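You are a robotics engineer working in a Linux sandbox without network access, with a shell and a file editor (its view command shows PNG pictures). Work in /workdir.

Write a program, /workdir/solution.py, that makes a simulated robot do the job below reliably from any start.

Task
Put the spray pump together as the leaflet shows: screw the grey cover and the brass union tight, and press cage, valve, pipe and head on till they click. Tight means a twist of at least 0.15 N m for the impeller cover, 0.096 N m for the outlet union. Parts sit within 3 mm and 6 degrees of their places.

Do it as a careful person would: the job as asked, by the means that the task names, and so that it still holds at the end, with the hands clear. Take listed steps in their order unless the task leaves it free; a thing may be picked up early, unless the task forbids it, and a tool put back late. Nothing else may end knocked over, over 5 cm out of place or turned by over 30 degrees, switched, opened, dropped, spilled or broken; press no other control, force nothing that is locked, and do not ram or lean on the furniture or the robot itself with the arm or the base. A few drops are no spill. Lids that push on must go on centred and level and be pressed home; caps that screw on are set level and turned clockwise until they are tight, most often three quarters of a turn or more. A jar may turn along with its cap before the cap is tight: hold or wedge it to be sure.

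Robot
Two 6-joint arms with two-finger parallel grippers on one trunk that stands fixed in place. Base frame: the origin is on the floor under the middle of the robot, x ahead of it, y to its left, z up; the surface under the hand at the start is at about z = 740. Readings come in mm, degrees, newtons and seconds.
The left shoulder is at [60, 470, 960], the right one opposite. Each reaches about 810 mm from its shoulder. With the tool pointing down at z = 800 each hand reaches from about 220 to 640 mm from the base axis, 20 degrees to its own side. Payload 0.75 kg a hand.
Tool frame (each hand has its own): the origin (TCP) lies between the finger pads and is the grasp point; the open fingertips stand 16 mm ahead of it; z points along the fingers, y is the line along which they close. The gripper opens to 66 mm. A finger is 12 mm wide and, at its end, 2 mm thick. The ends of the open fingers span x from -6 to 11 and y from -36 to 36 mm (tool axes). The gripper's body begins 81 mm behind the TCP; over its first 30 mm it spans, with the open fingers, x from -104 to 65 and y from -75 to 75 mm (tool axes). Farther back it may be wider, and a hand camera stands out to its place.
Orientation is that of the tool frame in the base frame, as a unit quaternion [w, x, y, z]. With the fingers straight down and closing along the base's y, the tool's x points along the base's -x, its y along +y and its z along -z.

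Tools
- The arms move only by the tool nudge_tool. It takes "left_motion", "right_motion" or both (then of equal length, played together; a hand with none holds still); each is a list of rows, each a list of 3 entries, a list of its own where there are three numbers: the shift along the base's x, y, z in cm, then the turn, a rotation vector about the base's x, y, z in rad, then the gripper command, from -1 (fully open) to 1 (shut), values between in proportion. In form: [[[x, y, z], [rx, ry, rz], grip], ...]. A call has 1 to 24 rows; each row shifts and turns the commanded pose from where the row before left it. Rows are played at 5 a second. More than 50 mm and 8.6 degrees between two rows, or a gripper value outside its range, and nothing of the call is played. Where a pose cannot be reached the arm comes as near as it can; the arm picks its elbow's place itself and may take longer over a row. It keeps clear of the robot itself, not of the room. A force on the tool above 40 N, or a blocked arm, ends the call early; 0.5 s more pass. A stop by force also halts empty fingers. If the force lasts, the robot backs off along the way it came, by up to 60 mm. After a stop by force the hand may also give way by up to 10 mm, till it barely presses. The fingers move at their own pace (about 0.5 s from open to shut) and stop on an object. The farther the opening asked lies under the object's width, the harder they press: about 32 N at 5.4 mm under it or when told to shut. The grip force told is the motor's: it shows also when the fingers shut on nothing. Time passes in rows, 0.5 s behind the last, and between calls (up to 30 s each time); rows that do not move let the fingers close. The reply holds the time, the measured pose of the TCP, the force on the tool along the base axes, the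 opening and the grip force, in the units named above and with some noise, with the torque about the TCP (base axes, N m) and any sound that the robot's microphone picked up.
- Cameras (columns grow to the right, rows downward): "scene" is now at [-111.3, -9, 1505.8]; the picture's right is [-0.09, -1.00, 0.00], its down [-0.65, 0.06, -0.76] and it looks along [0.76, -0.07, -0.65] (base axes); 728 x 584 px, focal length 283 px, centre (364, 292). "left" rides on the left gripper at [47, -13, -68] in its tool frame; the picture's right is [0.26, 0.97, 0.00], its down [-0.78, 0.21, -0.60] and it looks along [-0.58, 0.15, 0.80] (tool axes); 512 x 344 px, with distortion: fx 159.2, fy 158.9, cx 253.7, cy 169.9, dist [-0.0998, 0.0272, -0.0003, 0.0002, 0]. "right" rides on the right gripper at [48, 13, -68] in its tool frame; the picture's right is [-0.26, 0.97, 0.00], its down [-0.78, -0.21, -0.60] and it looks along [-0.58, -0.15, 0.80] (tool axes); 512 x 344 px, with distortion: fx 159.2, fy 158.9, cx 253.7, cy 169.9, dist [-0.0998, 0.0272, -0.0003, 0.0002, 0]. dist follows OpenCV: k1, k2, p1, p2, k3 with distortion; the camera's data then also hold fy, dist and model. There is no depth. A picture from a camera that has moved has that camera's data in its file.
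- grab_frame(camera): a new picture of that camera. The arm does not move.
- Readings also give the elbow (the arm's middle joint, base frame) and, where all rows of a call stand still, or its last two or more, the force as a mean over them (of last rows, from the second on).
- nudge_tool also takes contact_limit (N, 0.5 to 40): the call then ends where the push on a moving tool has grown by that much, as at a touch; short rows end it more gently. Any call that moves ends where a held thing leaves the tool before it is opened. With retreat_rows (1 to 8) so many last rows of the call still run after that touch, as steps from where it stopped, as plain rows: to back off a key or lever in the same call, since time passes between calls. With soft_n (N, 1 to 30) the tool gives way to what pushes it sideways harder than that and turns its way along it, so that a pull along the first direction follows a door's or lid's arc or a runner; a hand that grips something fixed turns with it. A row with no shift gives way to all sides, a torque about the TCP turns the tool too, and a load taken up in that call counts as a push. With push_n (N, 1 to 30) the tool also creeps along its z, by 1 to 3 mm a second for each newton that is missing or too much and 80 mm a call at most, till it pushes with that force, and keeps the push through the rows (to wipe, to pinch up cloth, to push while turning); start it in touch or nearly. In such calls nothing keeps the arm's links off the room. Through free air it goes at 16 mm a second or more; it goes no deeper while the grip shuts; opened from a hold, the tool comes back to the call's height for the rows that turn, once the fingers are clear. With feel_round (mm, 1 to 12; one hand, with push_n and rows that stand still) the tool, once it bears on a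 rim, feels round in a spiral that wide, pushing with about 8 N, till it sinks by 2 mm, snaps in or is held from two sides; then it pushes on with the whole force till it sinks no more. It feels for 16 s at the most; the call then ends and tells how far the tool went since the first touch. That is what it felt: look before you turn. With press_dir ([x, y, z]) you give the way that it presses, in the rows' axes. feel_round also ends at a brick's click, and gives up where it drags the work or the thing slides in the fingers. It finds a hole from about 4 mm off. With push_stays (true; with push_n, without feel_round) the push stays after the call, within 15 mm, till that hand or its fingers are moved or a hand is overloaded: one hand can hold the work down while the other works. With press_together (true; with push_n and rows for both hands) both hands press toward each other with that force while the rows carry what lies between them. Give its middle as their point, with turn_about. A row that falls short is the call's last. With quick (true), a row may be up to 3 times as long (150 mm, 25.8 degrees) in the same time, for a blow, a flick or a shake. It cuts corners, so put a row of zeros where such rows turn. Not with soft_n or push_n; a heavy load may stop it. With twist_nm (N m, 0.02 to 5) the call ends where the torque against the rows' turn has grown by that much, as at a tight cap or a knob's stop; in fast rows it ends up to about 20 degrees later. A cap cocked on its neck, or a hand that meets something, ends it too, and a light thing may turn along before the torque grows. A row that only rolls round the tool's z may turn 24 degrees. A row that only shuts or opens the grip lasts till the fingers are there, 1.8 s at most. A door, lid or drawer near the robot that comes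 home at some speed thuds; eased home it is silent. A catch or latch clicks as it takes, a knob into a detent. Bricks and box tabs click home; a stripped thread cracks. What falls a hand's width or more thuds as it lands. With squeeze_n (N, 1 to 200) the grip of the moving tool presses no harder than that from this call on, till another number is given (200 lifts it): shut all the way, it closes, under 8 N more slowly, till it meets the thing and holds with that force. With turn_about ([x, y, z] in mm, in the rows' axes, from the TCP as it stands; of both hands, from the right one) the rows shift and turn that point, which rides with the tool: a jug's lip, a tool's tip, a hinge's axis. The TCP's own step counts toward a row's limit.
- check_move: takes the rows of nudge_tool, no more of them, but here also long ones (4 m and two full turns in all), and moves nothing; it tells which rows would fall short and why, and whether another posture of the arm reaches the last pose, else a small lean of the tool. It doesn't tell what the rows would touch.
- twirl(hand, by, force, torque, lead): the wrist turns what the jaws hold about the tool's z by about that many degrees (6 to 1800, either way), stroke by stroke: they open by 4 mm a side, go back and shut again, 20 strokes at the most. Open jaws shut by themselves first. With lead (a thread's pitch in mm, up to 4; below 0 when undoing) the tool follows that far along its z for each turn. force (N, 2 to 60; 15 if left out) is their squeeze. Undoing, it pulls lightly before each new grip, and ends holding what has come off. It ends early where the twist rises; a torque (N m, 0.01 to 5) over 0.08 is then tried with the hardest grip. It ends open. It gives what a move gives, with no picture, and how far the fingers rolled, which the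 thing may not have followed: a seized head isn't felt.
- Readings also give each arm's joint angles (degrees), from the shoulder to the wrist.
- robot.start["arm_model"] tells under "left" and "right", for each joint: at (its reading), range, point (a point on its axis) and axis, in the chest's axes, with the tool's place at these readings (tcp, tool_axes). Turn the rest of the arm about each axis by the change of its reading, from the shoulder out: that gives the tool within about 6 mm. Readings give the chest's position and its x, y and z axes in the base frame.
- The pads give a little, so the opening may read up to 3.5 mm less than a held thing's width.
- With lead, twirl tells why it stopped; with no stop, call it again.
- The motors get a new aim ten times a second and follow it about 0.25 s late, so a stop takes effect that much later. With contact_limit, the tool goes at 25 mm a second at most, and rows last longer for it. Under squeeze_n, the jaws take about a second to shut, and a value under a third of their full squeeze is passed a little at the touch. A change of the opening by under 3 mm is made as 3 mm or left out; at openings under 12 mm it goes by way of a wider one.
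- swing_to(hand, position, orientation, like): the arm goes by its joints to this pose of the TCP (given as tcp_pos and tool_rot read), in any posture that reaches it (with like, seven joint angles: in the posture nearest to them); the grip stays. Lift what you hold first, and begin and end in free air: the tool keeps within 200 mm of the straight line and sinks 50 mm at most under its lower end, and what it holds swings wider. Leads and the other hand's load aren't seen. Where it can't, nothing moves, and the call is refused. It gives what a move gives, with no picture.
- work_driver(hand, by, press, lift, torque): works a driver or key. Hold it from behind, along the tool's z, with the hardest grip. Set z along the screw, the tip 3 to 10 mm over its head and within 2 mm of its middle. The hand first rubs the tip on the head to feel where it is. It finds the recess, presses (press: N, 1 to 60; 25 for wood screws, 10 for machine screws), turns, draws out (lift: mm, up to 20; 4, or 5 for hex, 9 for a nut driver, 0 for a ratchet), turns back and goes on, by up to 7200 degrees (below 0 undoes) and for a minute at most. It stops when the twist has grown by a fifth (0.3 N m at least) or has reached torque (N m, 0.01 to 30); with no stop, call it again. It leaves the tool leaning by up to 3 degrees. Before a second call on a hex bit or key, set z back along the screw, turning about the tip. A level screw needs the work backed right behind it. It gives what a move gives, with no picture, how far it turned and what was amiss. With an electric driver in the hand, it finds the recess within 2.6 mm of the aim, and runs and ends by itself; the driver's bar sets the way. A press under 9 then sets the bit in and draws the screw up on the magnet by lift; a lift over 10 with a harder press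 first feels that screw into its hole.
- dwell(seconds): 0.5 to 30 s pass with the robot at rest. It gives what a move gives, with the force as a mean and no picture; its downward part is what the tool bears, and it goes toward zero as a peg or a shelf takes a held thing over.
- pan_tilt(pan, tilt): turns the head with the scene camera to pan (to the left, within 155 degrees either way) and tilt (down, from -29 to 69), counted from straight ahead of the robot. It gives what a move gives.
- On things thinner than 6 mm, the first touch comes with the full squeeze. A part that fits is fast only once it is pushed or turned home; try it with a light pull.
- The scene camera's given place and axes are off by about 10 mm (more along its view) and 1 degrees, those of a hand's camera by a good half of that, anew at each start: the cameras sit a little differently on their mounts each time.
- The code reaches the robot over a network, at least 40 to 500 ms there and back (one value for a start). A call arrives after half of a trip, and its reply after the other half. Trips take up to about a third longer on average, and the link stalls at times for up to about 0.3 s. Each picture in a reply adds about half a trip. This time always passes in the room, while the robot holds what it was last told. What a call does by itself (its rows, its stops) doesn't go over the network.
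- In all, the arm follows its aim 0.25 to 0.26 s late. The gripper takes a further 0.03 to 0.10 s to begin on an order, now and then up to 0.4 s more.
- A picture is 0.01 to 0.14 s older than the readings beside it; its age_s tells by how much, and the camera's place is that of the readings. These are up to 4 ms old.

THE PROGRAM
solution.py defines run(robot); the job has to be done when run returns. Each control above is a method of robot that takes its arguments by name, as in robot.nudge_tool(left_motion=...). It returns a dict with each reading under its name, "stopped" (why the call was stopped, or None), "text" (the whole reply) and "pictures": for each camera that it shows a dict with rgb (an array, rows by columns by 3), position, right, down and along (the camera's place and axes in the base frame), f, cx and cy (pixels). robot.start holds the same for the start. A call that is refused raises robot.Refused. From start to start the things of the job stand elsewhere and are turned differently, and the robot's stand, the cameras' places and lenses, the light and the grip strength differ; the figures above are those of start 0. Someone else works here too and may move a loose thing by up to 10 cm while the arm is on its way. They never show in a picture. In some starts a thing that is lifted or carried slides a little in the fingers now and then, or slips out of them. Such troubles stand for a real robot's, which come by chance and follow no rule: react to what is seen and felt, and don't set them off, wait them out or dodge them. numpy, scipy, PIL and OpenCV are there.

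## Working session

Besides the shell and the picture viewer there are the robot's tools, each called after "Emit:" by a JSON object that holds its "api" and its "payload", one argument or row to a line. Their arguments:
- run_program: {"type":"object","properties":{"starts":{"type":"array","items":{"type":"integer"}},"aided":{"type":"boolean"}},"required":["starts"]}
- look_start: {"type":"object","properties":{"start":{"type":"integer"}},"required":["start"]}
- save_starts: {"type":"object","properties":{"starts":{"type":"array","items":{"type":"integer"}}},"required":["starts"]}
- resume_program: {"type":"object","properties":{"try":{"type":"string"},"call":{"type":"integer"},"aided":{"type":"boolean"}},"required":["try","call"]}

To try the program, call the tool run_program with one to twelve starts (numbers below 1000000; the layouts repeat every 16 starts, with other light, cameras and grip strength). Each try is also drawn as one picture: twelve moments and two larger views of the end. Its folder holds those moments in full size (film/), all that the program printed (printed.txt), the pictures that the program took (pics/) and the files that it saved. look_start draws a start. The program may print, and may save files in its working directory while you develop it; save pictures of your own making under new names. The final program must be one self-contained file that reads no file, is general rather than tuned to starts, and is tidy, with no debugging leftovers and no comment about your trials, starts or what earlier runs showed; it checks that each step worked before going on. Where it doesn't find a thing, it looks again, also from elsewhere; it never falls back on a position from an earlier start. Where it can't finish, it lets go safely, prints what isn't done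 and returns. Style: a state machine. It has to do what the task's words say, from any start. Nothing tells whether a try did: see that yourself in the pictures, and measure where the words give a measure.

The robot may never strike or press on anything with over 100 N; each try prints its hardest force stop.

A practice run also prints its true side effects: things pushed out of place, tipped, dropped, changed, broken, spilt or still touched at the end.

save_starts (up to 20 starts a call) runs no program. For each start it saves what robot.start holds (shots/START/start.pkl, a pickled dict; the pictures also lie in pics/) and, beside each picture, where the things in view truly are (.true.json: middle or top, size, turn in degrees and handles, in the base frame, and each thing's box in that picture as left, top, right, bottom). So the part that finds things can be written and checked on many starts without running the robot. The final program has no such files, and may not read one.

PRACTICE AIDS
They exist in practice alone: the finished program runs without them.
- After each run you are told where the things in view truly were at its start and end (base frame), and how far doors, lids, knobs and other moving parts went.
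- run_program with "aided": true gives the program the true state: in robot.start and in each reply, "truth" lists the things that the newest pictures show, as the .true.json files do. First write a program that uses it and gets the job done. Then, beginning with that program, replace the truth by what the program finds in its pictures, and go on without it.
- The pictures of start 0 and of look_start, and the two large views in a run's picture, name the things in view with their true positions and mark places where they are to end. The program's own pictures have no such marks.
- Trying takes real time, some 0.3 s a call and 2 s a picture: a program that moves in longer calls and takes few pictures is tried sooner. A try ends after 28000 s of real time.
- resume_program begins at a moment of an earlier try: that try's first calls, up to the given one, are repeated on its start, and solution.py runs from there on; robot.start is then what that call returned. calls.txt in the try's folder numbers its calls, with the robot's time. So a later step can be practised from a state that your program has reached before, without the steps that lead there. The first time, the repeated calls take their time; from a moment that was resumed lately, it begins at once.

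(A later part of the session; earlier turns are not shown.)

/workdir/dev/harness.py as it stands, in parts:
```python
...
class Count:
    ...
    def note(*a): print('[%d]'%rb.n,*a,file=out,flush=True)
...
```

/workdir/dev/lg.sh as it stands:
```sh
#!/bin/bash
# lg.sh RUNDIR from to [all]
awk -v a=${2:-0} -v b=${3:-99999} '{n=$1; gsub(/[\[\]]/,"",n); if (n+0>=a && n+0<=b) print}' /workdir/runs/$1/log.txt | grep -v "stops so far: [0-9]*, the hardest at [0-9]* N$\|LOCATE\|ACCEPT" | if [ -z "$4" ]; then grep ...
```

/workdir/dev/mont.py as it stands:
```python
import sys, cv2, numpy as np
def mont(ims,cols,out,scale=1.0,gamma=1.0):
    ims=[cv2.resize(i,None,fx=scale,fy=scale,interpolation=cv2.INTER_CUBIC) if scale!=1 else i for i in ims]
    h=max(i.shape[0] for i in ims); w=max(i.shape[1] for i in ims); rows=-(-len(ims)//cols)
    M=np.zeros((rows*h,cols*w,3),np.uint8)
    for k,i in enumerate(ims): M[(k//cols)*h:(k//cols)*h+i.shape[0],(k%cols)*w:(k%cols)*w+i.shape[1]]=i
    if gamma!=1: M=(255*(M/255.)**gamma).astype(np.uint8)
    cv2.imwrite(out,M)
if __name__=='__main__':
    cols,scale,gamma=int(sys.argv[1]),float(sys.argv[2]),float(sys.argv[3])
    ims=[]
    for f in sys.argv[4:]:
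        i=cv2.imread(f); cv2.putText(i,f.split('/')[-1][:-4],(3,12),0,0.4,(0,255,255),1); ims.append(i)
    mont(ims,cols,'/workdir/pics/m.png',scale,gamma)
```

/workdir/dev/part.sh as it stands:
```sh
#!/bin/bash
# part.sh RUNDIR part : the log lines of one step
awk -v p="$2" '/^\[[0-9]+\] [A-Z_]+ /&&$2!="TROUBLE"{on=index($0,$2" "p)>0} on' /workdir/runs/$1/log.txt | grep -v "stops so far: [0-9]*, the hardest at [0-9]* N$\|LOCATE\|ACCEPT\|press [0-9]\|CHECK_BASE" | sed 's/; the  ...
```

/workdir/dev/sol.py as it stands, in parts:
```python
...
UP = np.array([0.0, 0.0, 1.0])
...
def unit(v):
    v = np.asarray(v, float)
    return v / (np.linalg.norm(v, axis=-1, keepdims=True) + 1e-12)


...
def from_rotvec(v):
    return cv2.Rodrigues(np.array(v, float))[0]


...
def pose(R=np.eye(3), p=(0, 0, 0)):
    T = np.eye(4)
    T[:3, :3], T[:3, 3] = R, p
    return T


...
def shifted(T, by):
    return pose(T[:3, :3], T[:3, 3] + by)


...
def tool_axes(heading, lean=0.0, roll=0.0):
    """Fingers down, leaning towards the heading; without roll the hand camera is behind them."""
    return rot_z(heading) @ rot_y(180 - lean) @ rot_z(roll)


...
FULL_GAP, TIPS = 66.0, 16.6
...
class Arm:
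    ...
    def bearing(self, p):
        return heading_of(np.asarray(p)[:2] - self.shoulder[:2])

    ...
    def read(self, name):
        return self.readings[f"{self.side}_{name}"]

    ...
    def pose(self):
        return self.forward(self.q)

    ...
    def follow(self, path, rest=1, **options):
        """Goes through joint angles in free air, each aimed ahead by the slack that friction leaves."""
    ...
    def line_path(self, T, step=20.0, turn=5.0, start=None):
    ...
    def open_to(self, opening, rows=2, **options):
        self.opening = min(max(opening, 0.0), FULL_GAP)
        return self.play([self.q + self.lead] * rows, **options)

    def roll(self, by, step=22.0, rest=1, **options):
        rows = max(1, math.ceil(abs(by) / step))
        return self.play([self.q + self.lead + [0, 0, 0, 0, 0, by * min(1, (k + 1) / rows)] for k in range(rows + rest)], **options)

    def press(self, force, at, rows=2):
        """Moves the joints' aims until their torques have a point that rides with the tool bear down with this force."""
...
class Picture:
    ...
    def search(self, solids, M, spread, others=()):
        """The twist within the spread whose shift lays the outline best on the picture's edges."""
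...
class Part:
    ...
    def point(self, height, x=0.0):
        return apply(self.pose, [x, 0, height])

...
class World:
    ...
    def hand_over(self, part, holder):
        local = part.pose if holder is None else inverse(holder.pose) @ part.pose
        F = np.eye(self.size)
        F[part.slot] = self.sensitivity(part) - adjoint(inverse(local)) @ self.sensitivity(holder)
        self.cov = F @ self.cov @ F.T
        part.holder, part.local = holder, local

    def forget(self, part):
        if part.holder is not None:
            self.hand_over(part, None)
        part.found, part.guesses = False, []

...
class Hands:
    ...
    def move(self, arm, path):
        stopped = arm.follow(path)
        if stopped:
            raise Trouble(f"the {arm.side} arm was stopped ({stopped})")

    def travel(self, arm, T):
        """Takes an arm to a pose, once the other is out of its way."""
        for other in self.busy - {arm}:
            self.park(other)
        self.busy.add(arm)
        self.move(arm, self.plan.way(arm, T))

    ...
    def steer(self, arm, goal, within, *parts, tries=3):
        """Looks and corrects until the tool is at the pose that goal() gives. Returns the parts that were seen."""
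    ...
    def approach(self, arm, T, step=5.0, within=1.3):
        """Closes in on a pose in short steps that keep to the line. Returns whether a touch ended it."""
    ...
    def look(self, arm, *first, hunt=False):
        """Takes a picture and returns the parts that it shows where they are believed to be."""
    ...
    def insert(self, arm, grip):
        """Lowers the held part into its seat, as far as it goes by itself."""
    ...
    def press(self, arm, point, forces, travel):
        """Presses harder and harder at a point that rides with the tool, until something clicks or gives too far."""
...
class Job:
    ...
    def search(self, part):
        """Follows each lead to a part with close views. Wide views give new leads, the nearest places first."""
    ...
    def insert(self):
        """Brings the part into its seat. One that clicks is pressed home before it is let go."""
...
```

View /workdir/pics/m.png

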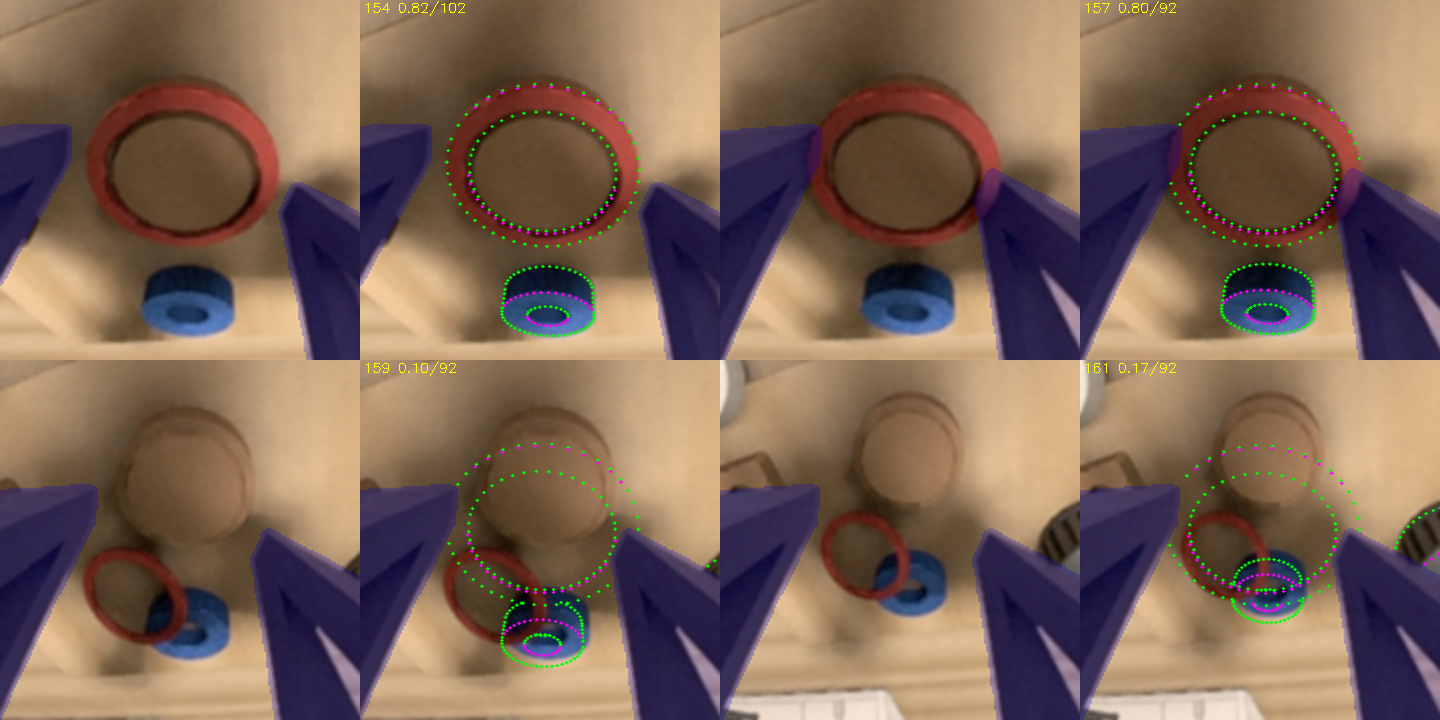

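```bash
cd /workdir; cat solution.py; for s in 33 34 36 37 38 39 40 41 43 44 45 46; do echo -n "$s: "; ls runs/047_start$s/ck_* | sed 's/.*ck_//; s/.pkl//' | sort -n | tr '\n' ' '; echo; done
cat > dev/x_wall.py <<'E'
import harness,os,glob,re
from viz import *
def cks(start,run='047'): return sorted(int(re.findall(r'ck_(\d+)',f)[0]) for f in glob.glob('/workdir/runs/%s_start%d/ck_*.pkl'%(run,start)))
def exp(J):
    W,H,rb=J.world,J.hands,J.robot; note=rb.note; seal=W.parts['seal']; J.part=seal
    J.search(seal); arm=W.arms[0]
    def tr(tag):
        H.look(arm,seal); t=rb.tr['seal']; note(tag,'gap',arm.gap,'grip',arm.read('grip_force'),'F',np.array(arm.read('wrist_force')),'tips z %.1f'%(arm.pose[2,3]-TIPS),'est',seal.middle,'true',t['centre'],t['tilt'],t['size'])
    for lean,sq in ((0,200),(8,200),(0,6),(15,6)):
        R=tool_axes(arm.bearing(seal.middle)); R=R@from_rotvec([math.radians(-lean),0,0])
        out=unit(R[:,1]*[1,1,0])
        if (R[:,2]@out)>0: out=-out
        def goal(up=0): return pose(R,seal.point(1.5)+out*22.8+up*UP-R@np.array([3,0,TIPS]))
        arm.opening=15; H.travel(arm,goal(40)); H.look(arm,seal)
        H.move(arm,arm.line_path(goal(12),step=8)); H.steer(arm,lambda:goal(8),1.0,seal)
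        H.approach(arm,goal(-2),step=3); arm.press(4,arm.pose[:3,3]-TIPS*UP); tr('down lean %d sq %d'%(lean,sq))
        arm.open_to(0,rows=5,squeeze_n=sq); tr('shut')
        W.hand_over(seal,arm); arm.press(0,arm.pose[:3,3]-TIPS*UP)
        arm.follow(arm.line_path(shifted(arm.pose,30*UP),step=4)); tr('lifted')
        if rb.tr['seal']['centre'][2]>775:
            arm.follow(arm.line_path(shifted(arm.pose,40*UP),step=20)); arm.roll(60); tr('swung'); return None
        W.forget(seal); arm.open_to(15); J.search(seal)
    return None
def run(robot):
    s=int(os.getcwd().split('start')[-1]); harness.run(robot,resume='/workdir/runs/047_start%d/ck_%d.pkl'%(s,cks(s)[2]),first=exp)
E
cat > solution.py <<'E'
import sys; sys.path.insert(0,'/workdir/dev')
import x_wall
def run(robot): x_wall.run(robot)
E
```

```text
import sys; sys.path.insert(0,'/workdir/dev')
import harness
def run(robot): harness.run(robot)
33: 33 110 183 
34: 29 69 134 
36: 29 68 144 370 501 561 689 751 952 1052 1119 1184 
37: 29 74 149 245 416 503 660 732 917 1042 1101 1165 
38: 29 68 141 267 404 
39: 29 72 143 275 416 488 579 648 
40: 29 69 132 267 413 547 621 700 
41: 29 74 130 
43: 31 80 162 
44: 29 75 162 351 509 620 669 736 947 1045 1121 1192 
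45: 29 65 126 395 508 585 662 795 994 
46: 29 63 127 206 328 386 476 
```

Emit:
{"api": "resume_program", "payload": {
  "try": "047_start40",
  "call": 132,
  "aided": true
}}

```text
start 40: the program ran to its end; ended at 280 s after 26 calls; force stops 0; side effects: pu seal is still touched; picture: runs/048_start40/film.png
truly, at the start (base frame, mm): pump body middle [594.0, -25.0, 771.0], turned -9.0 degrees; impeller middle [486.0, 113.0, 774.0], turned 138.0 degrees; seal ring middle [515.0, 197.0, 763.0], turned -87.0 degrees; coarse filter ring middle [639.0, 136.0, 756.0], turned 51.0 degrees; fine filter ring middle [629.0, 207.0, 755.0], turned -86.0 degrees; impeller cover middle [528.0, 302.0, 769.0], turned 89.0 degrees; filter cage middle [630.0, 295.0, 765.0], turned -161.0 degrees; outlet union middle [498.0, -261.0, 762.0], turned 96.0 degrees; check valve middle [536.0, -142.0, 751.0], turned -105.0 degrees; riser pipe middle [597.0, -211.0, 783.0], turned -90.0 degrees; spray head middle [567.0, -306.0, 764.0], turned -61.0 degrees; folded yellow t-shirt middle [570.0, 777.0, 750.0], turned -91.0 degrees
truly, at the end (base frame, mm): pump body middle [287.0, -2.0, 771.0], turned -91.0 degrees; impeller middle [288.0, 20.0, 781.0], turned 118.0 degrees; seal ring middle [531.0, 181.0, 831.0], turned -142.0 degrees; coarse filter ring middle [637.0, 134.0, 756.0], turned 51.0 degrees; fine filter ring middle [627.0, 206.0, 755.0], turned -86.0 degrees; impeller cover middle [526.0, 301.0, 769.0], turned 89.0 degrees; filter cage middle [629.0, 295.0, 765.0], turned -162.0 degrees; outlet union middle [498.0, -261.0, 762.0], turned 96.0 degrees; check valve middle [536.0, -142.0, 751.0], turned -105.0 degrees; riser pipe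 middle [597.0, -211.0, 783.0], turned -90.0 degrees; spray head middle [567.0, -306.0, 764.0], turned -61.0 degrees; filter board middle [556.0, 199.0, 752.0], turned -88.0 degrees; riser board middle [559.0, -249.0, 750.0], turned -90.0 degrees; pump leaflet middle [787.0, -16.0, 873.0], turned -88.0 degrees
Not done: seal, cover, blue ring, white ring, cage, union, valve, pipe, head
```

```bash
cd /workdir; dev/lg.sh 048_start40 0 999; python3 dev/ov.py 048_start40 seal 70 150 152 154 158 plain
```

```text
[137] adopt seal est[514 199 762]/2/-4 true[515 197 763]/0/-177
[148] touch F [-2.1 1.8 6.8] short by [0.1 -0.8 2.5]
[150] down lean 0 sq 200 gap 15.0 grip 0.0 F [-0.8 0.6 4.3] tips z 763.4 est [513.6 199 762.2] true [515.0, 197.0, 763.0] 0 [51.0, 50.0, 4.0]
[152] shut gap 3.8 grip 33.2 F [-1 2 5.5] tips z 763.9 est [513.5 199.1 762.3] true [515.0, 197.0, 763.0] 1 [51.0, 50.0, 4.0]
[155] lifted gap 3.8 grip 32.4 F [0.4 -0.3 -2.7] tips z 789.3 est [512.9 200.6 787.8] true [514.0, 199.0, 788.0] 1 [51.0, 50.0, 4.0]
[158] swung gap 3.8 grip 32.9 F [3.6 -3 -1] tips z 831.9 est [529.9 183.4 830.5] true [531.0, 181.0, 831.0] 2 [51.0, 50.0, 4.0]
```

View /workdir/pics/m.png

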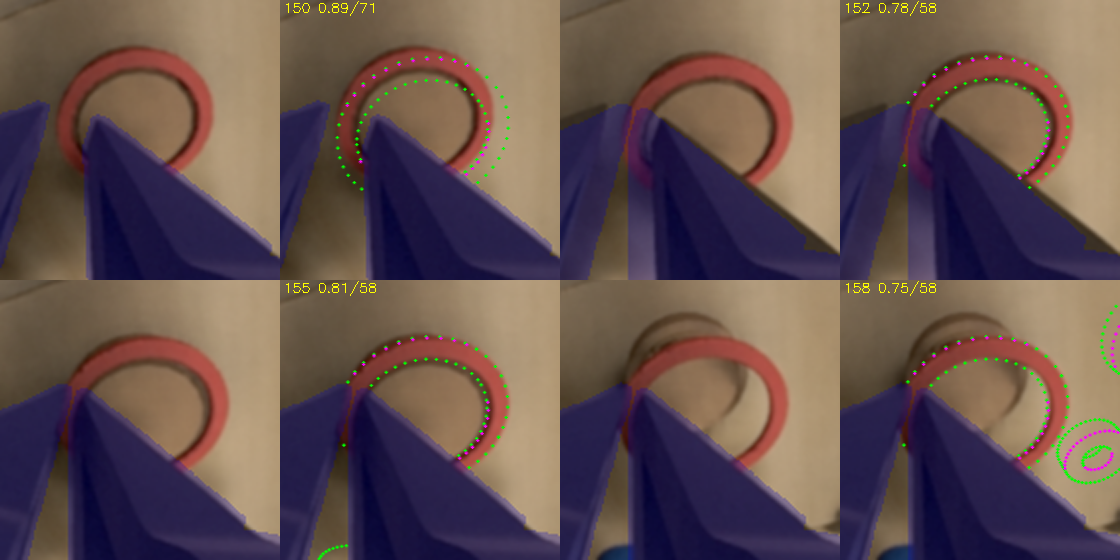

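```bash
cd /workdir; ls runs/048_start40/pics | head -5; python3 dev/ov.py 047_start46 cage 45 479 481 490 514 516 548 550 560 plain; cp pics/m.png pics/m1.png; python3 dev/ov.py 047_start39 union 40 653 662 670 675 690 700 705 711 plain
```

```text
161_left.json
161_left.png
164_left.json
164_left.png
167_left.json
```

View /workdir/pics/m1.png

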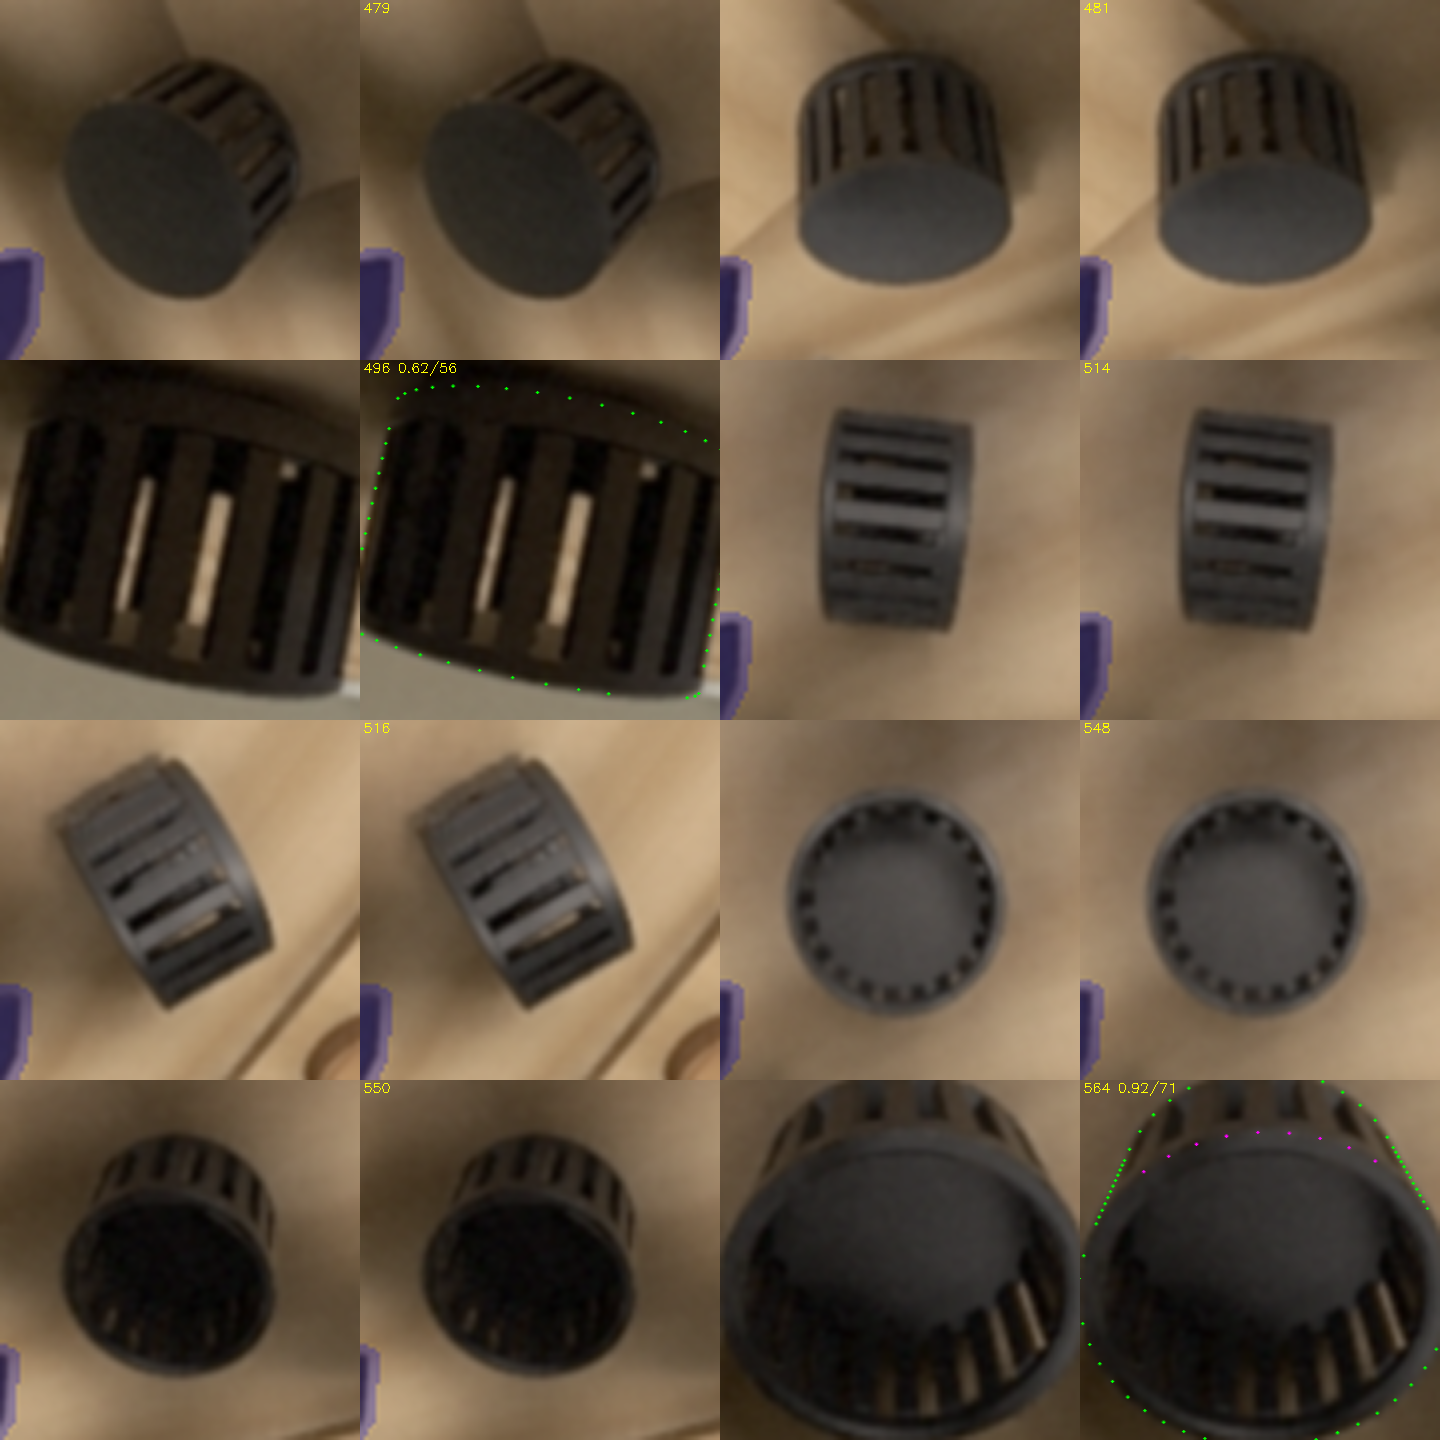

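View /workdir/pics/m.png

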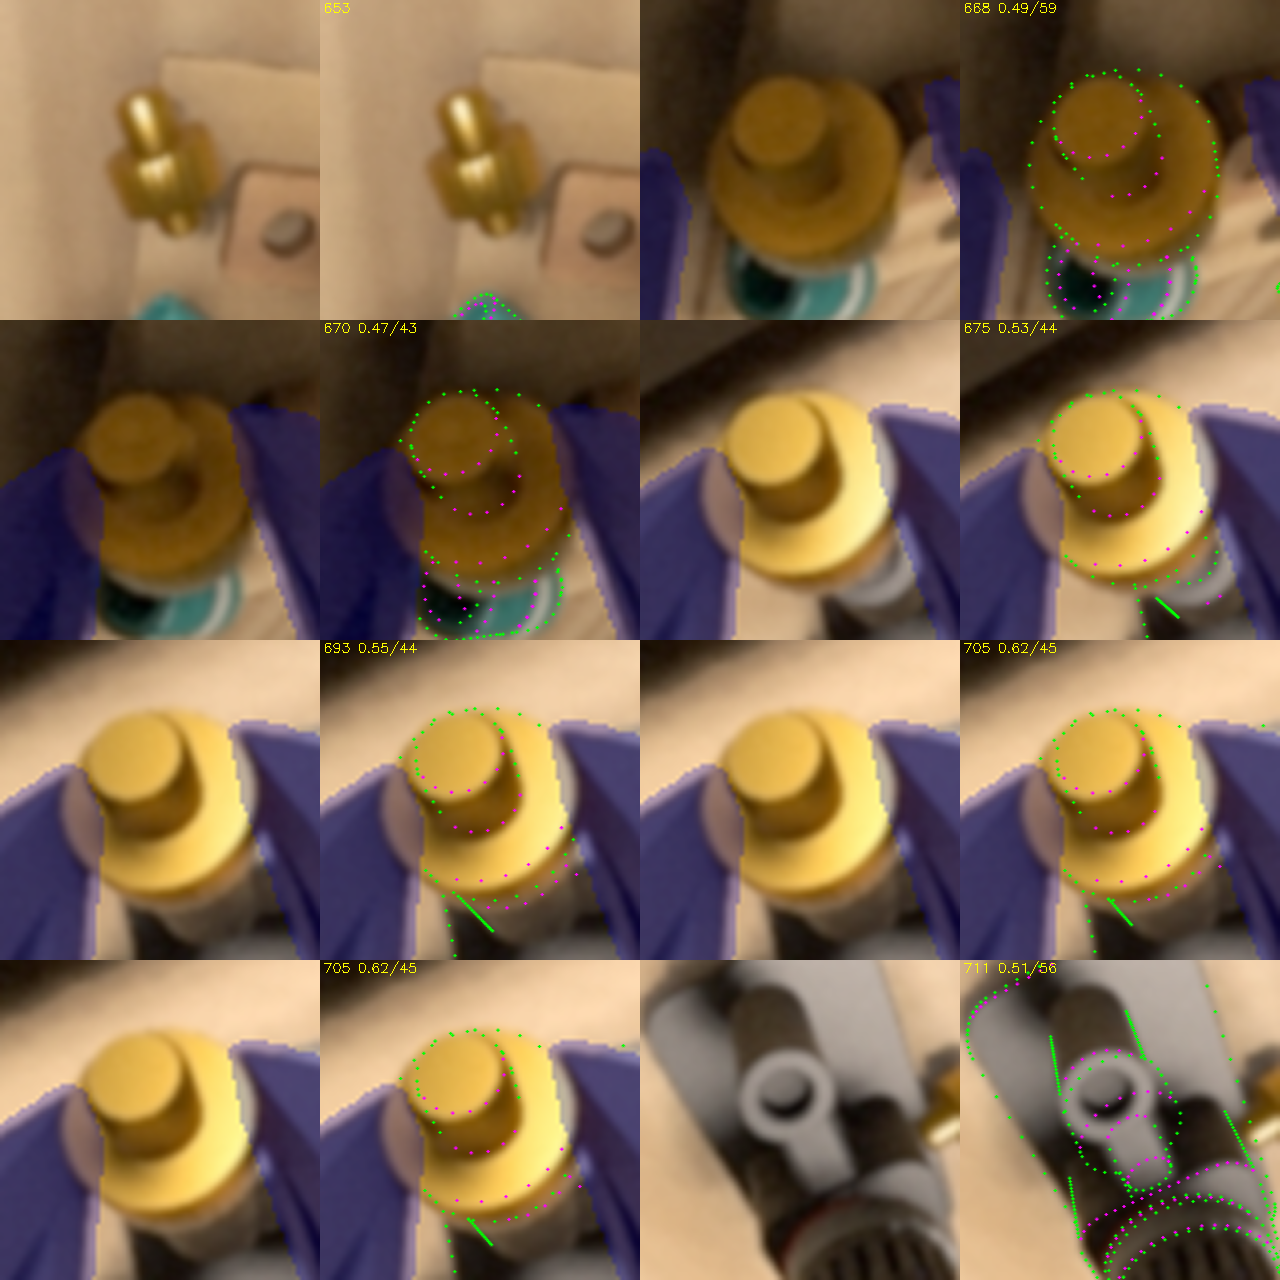

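```bash
cd /workdir; for r in 046_start32 046_start35 047_start36 047_start37 047_start39 047_start44 047_start45; do for p in union valve pipe head; do dev/part.sh $r $p 200 | awk -v r=$r -v p=$p '/hold /{h=$3" "$5} /INSERT/{on=1} /ASSESS|RECOVER/{on=0} on&&/held gap/{s=$0; sub(/.*est/,"est",s); sub(/pad.*\] /,"",s); l=s; n++} END{if(n)print substr(r,10),p,h,n,l}'; done; done; python3 dev/ov.py 047_start39 union 172 675 690 705
```

```text
32 union right -50 2 est[-1 0.2 52.2]/1 true[-0.5 0.2 53]/0 unio 0.67/47/0.7 body 0.79/76/1.9
32 valve right 0 16 est[-0.3 -0.6 79.5]/0 true[1.5 -0.2 77]/1 valv 0.69/51/0.4 body 0.76/80/0.7 unio 0.92/25/0.5
32 pipe right 20 3 est[-0.6 1.2 105.1]/1 true[1.1 1.3 105]/0 pipe 0.92/66/0.7 body 0.72/158/2.1 valv 0.57/78/1.5
32 head right 10 2 est[1.6 2.7 162.2]/0 true[1.7 0.8 163]/1 head 0.75/41/0.3 body 0.85/146/0.6 pipe 0.76/51/0.7
35 union right -50 2 est[-0.6 0.5 52.7]/1 true[-0.5 0.2 53]/0 unio 0.61/46/1.2 body 0.79/68/1.0
35 valve right -50 2 est[0.8 -1 78.1]/0 true[0.7 -0.3 78]/4 valv 0.62/52/0.4 body 0.89/40/0.7 unio 0.88/18/0.9
35 pipe right 20 4 est[1.2 -3.5 104.2]/1 true[1.3 -0.7 103]/1 pipe 0.77/61/0.5 body 0.68/160/2.0 valv 0.61/43/1.0
35 head right 0 2 est[4 3.5 164.5]/0 true[4.9 3.9 165]/2 head 0.81/38/0.2 body 0.72/90/0.8 pipe 0.68/37/1.1
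36 union right -50 2 est[-0.2 0.3 52.4]/1 true[0.4 0.3 53]/0 unio 0.75/41/0.8 body 0.84/64/2.2
36 valve right 0 2 est[1.2 1.8 77.5]/3 true[1.3 2.4 78]/5 valv 0.64/51/1.5 body 0.77/138/0.9 unio 0.40/25/0.6
36 pipe right 20 2 est[1.8 0.5 104.4]/1 true[2.5 2.7 104]/1 pipe 0.73/67/0.8 body 0.60/143/1.8 valv 0.58/53/0.4
36 head right 10 2 est[1.9 1.7 161.8]/1 true[0.7 -0 164]/1 head 0.66/45/0.4 body 0.76/124/0.6 pipe 0.64/62/1.3
37 union right -50 2 est[0 0.6 52.5]/1 true[-0.2 -0.2 53]/0 unio 0.72/45/0.4 body 0.84/67/1.3
37 valve right 0 2 est[-0.3 -0.6 78]/2 true[0.3 1.3 77]/2 valv 0.83/44/0.8 body 0.81/85/0.7 unio 0.73/24/0.7
37 pipe right 10 2 est[-0 0 104.6]/1 true[-0.3 1.6 105]/0 pipe 0.82/62/0.2 body 0.84/136/0.5 valv 0.74/50/1.4
37 head right 10 2 est[-0.3 -0.3 162.2]/0 true[-0.3 0.6 163]/1 head 0.80/43/0.2 body 0.87/128/0.3 pipe 0.77/62/0.7
39 union right -50 2 est[0.6 -1.3 52.5]/1 true[3.8 -1.7 56]/2 unio 0.62/45/0.3 body 0.79/61/0.6
44 union right -50 2 est[0.7 -0.2 53.7]/2 true[-0 0 53]/1 unio 0.69/38/2.2 body 0.91/49/1.3
44 valve right 0 2 est[0.5 -0.1 77.1]/1 true[0.4 0.2 77]/1 valv 0.75/46/0.5 body 0.89/102/0.7 unio 0.70/25/0.7
44 pipe right 10 2 est[0.5 0.6 103.2]/1 true[-0.6 -0.5 105]/0 pipe 0.94/58/0.2 body 0.78/160/1.1 valv 0.84/49/0.8
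44 head right 10 2 est[-0.3 0.1 163.4]/0 true[0.3 1 163]/1 head 0.85/44/0.1 body 0.88/159/0.9 pipe 0.93/55/1.0
45 union right -50 2 est[0.3 -0.5 53.4]/3 true[0.3 0.3 53]/0 unio 0.84/37/1.8 body 0.82/123/0.8
```

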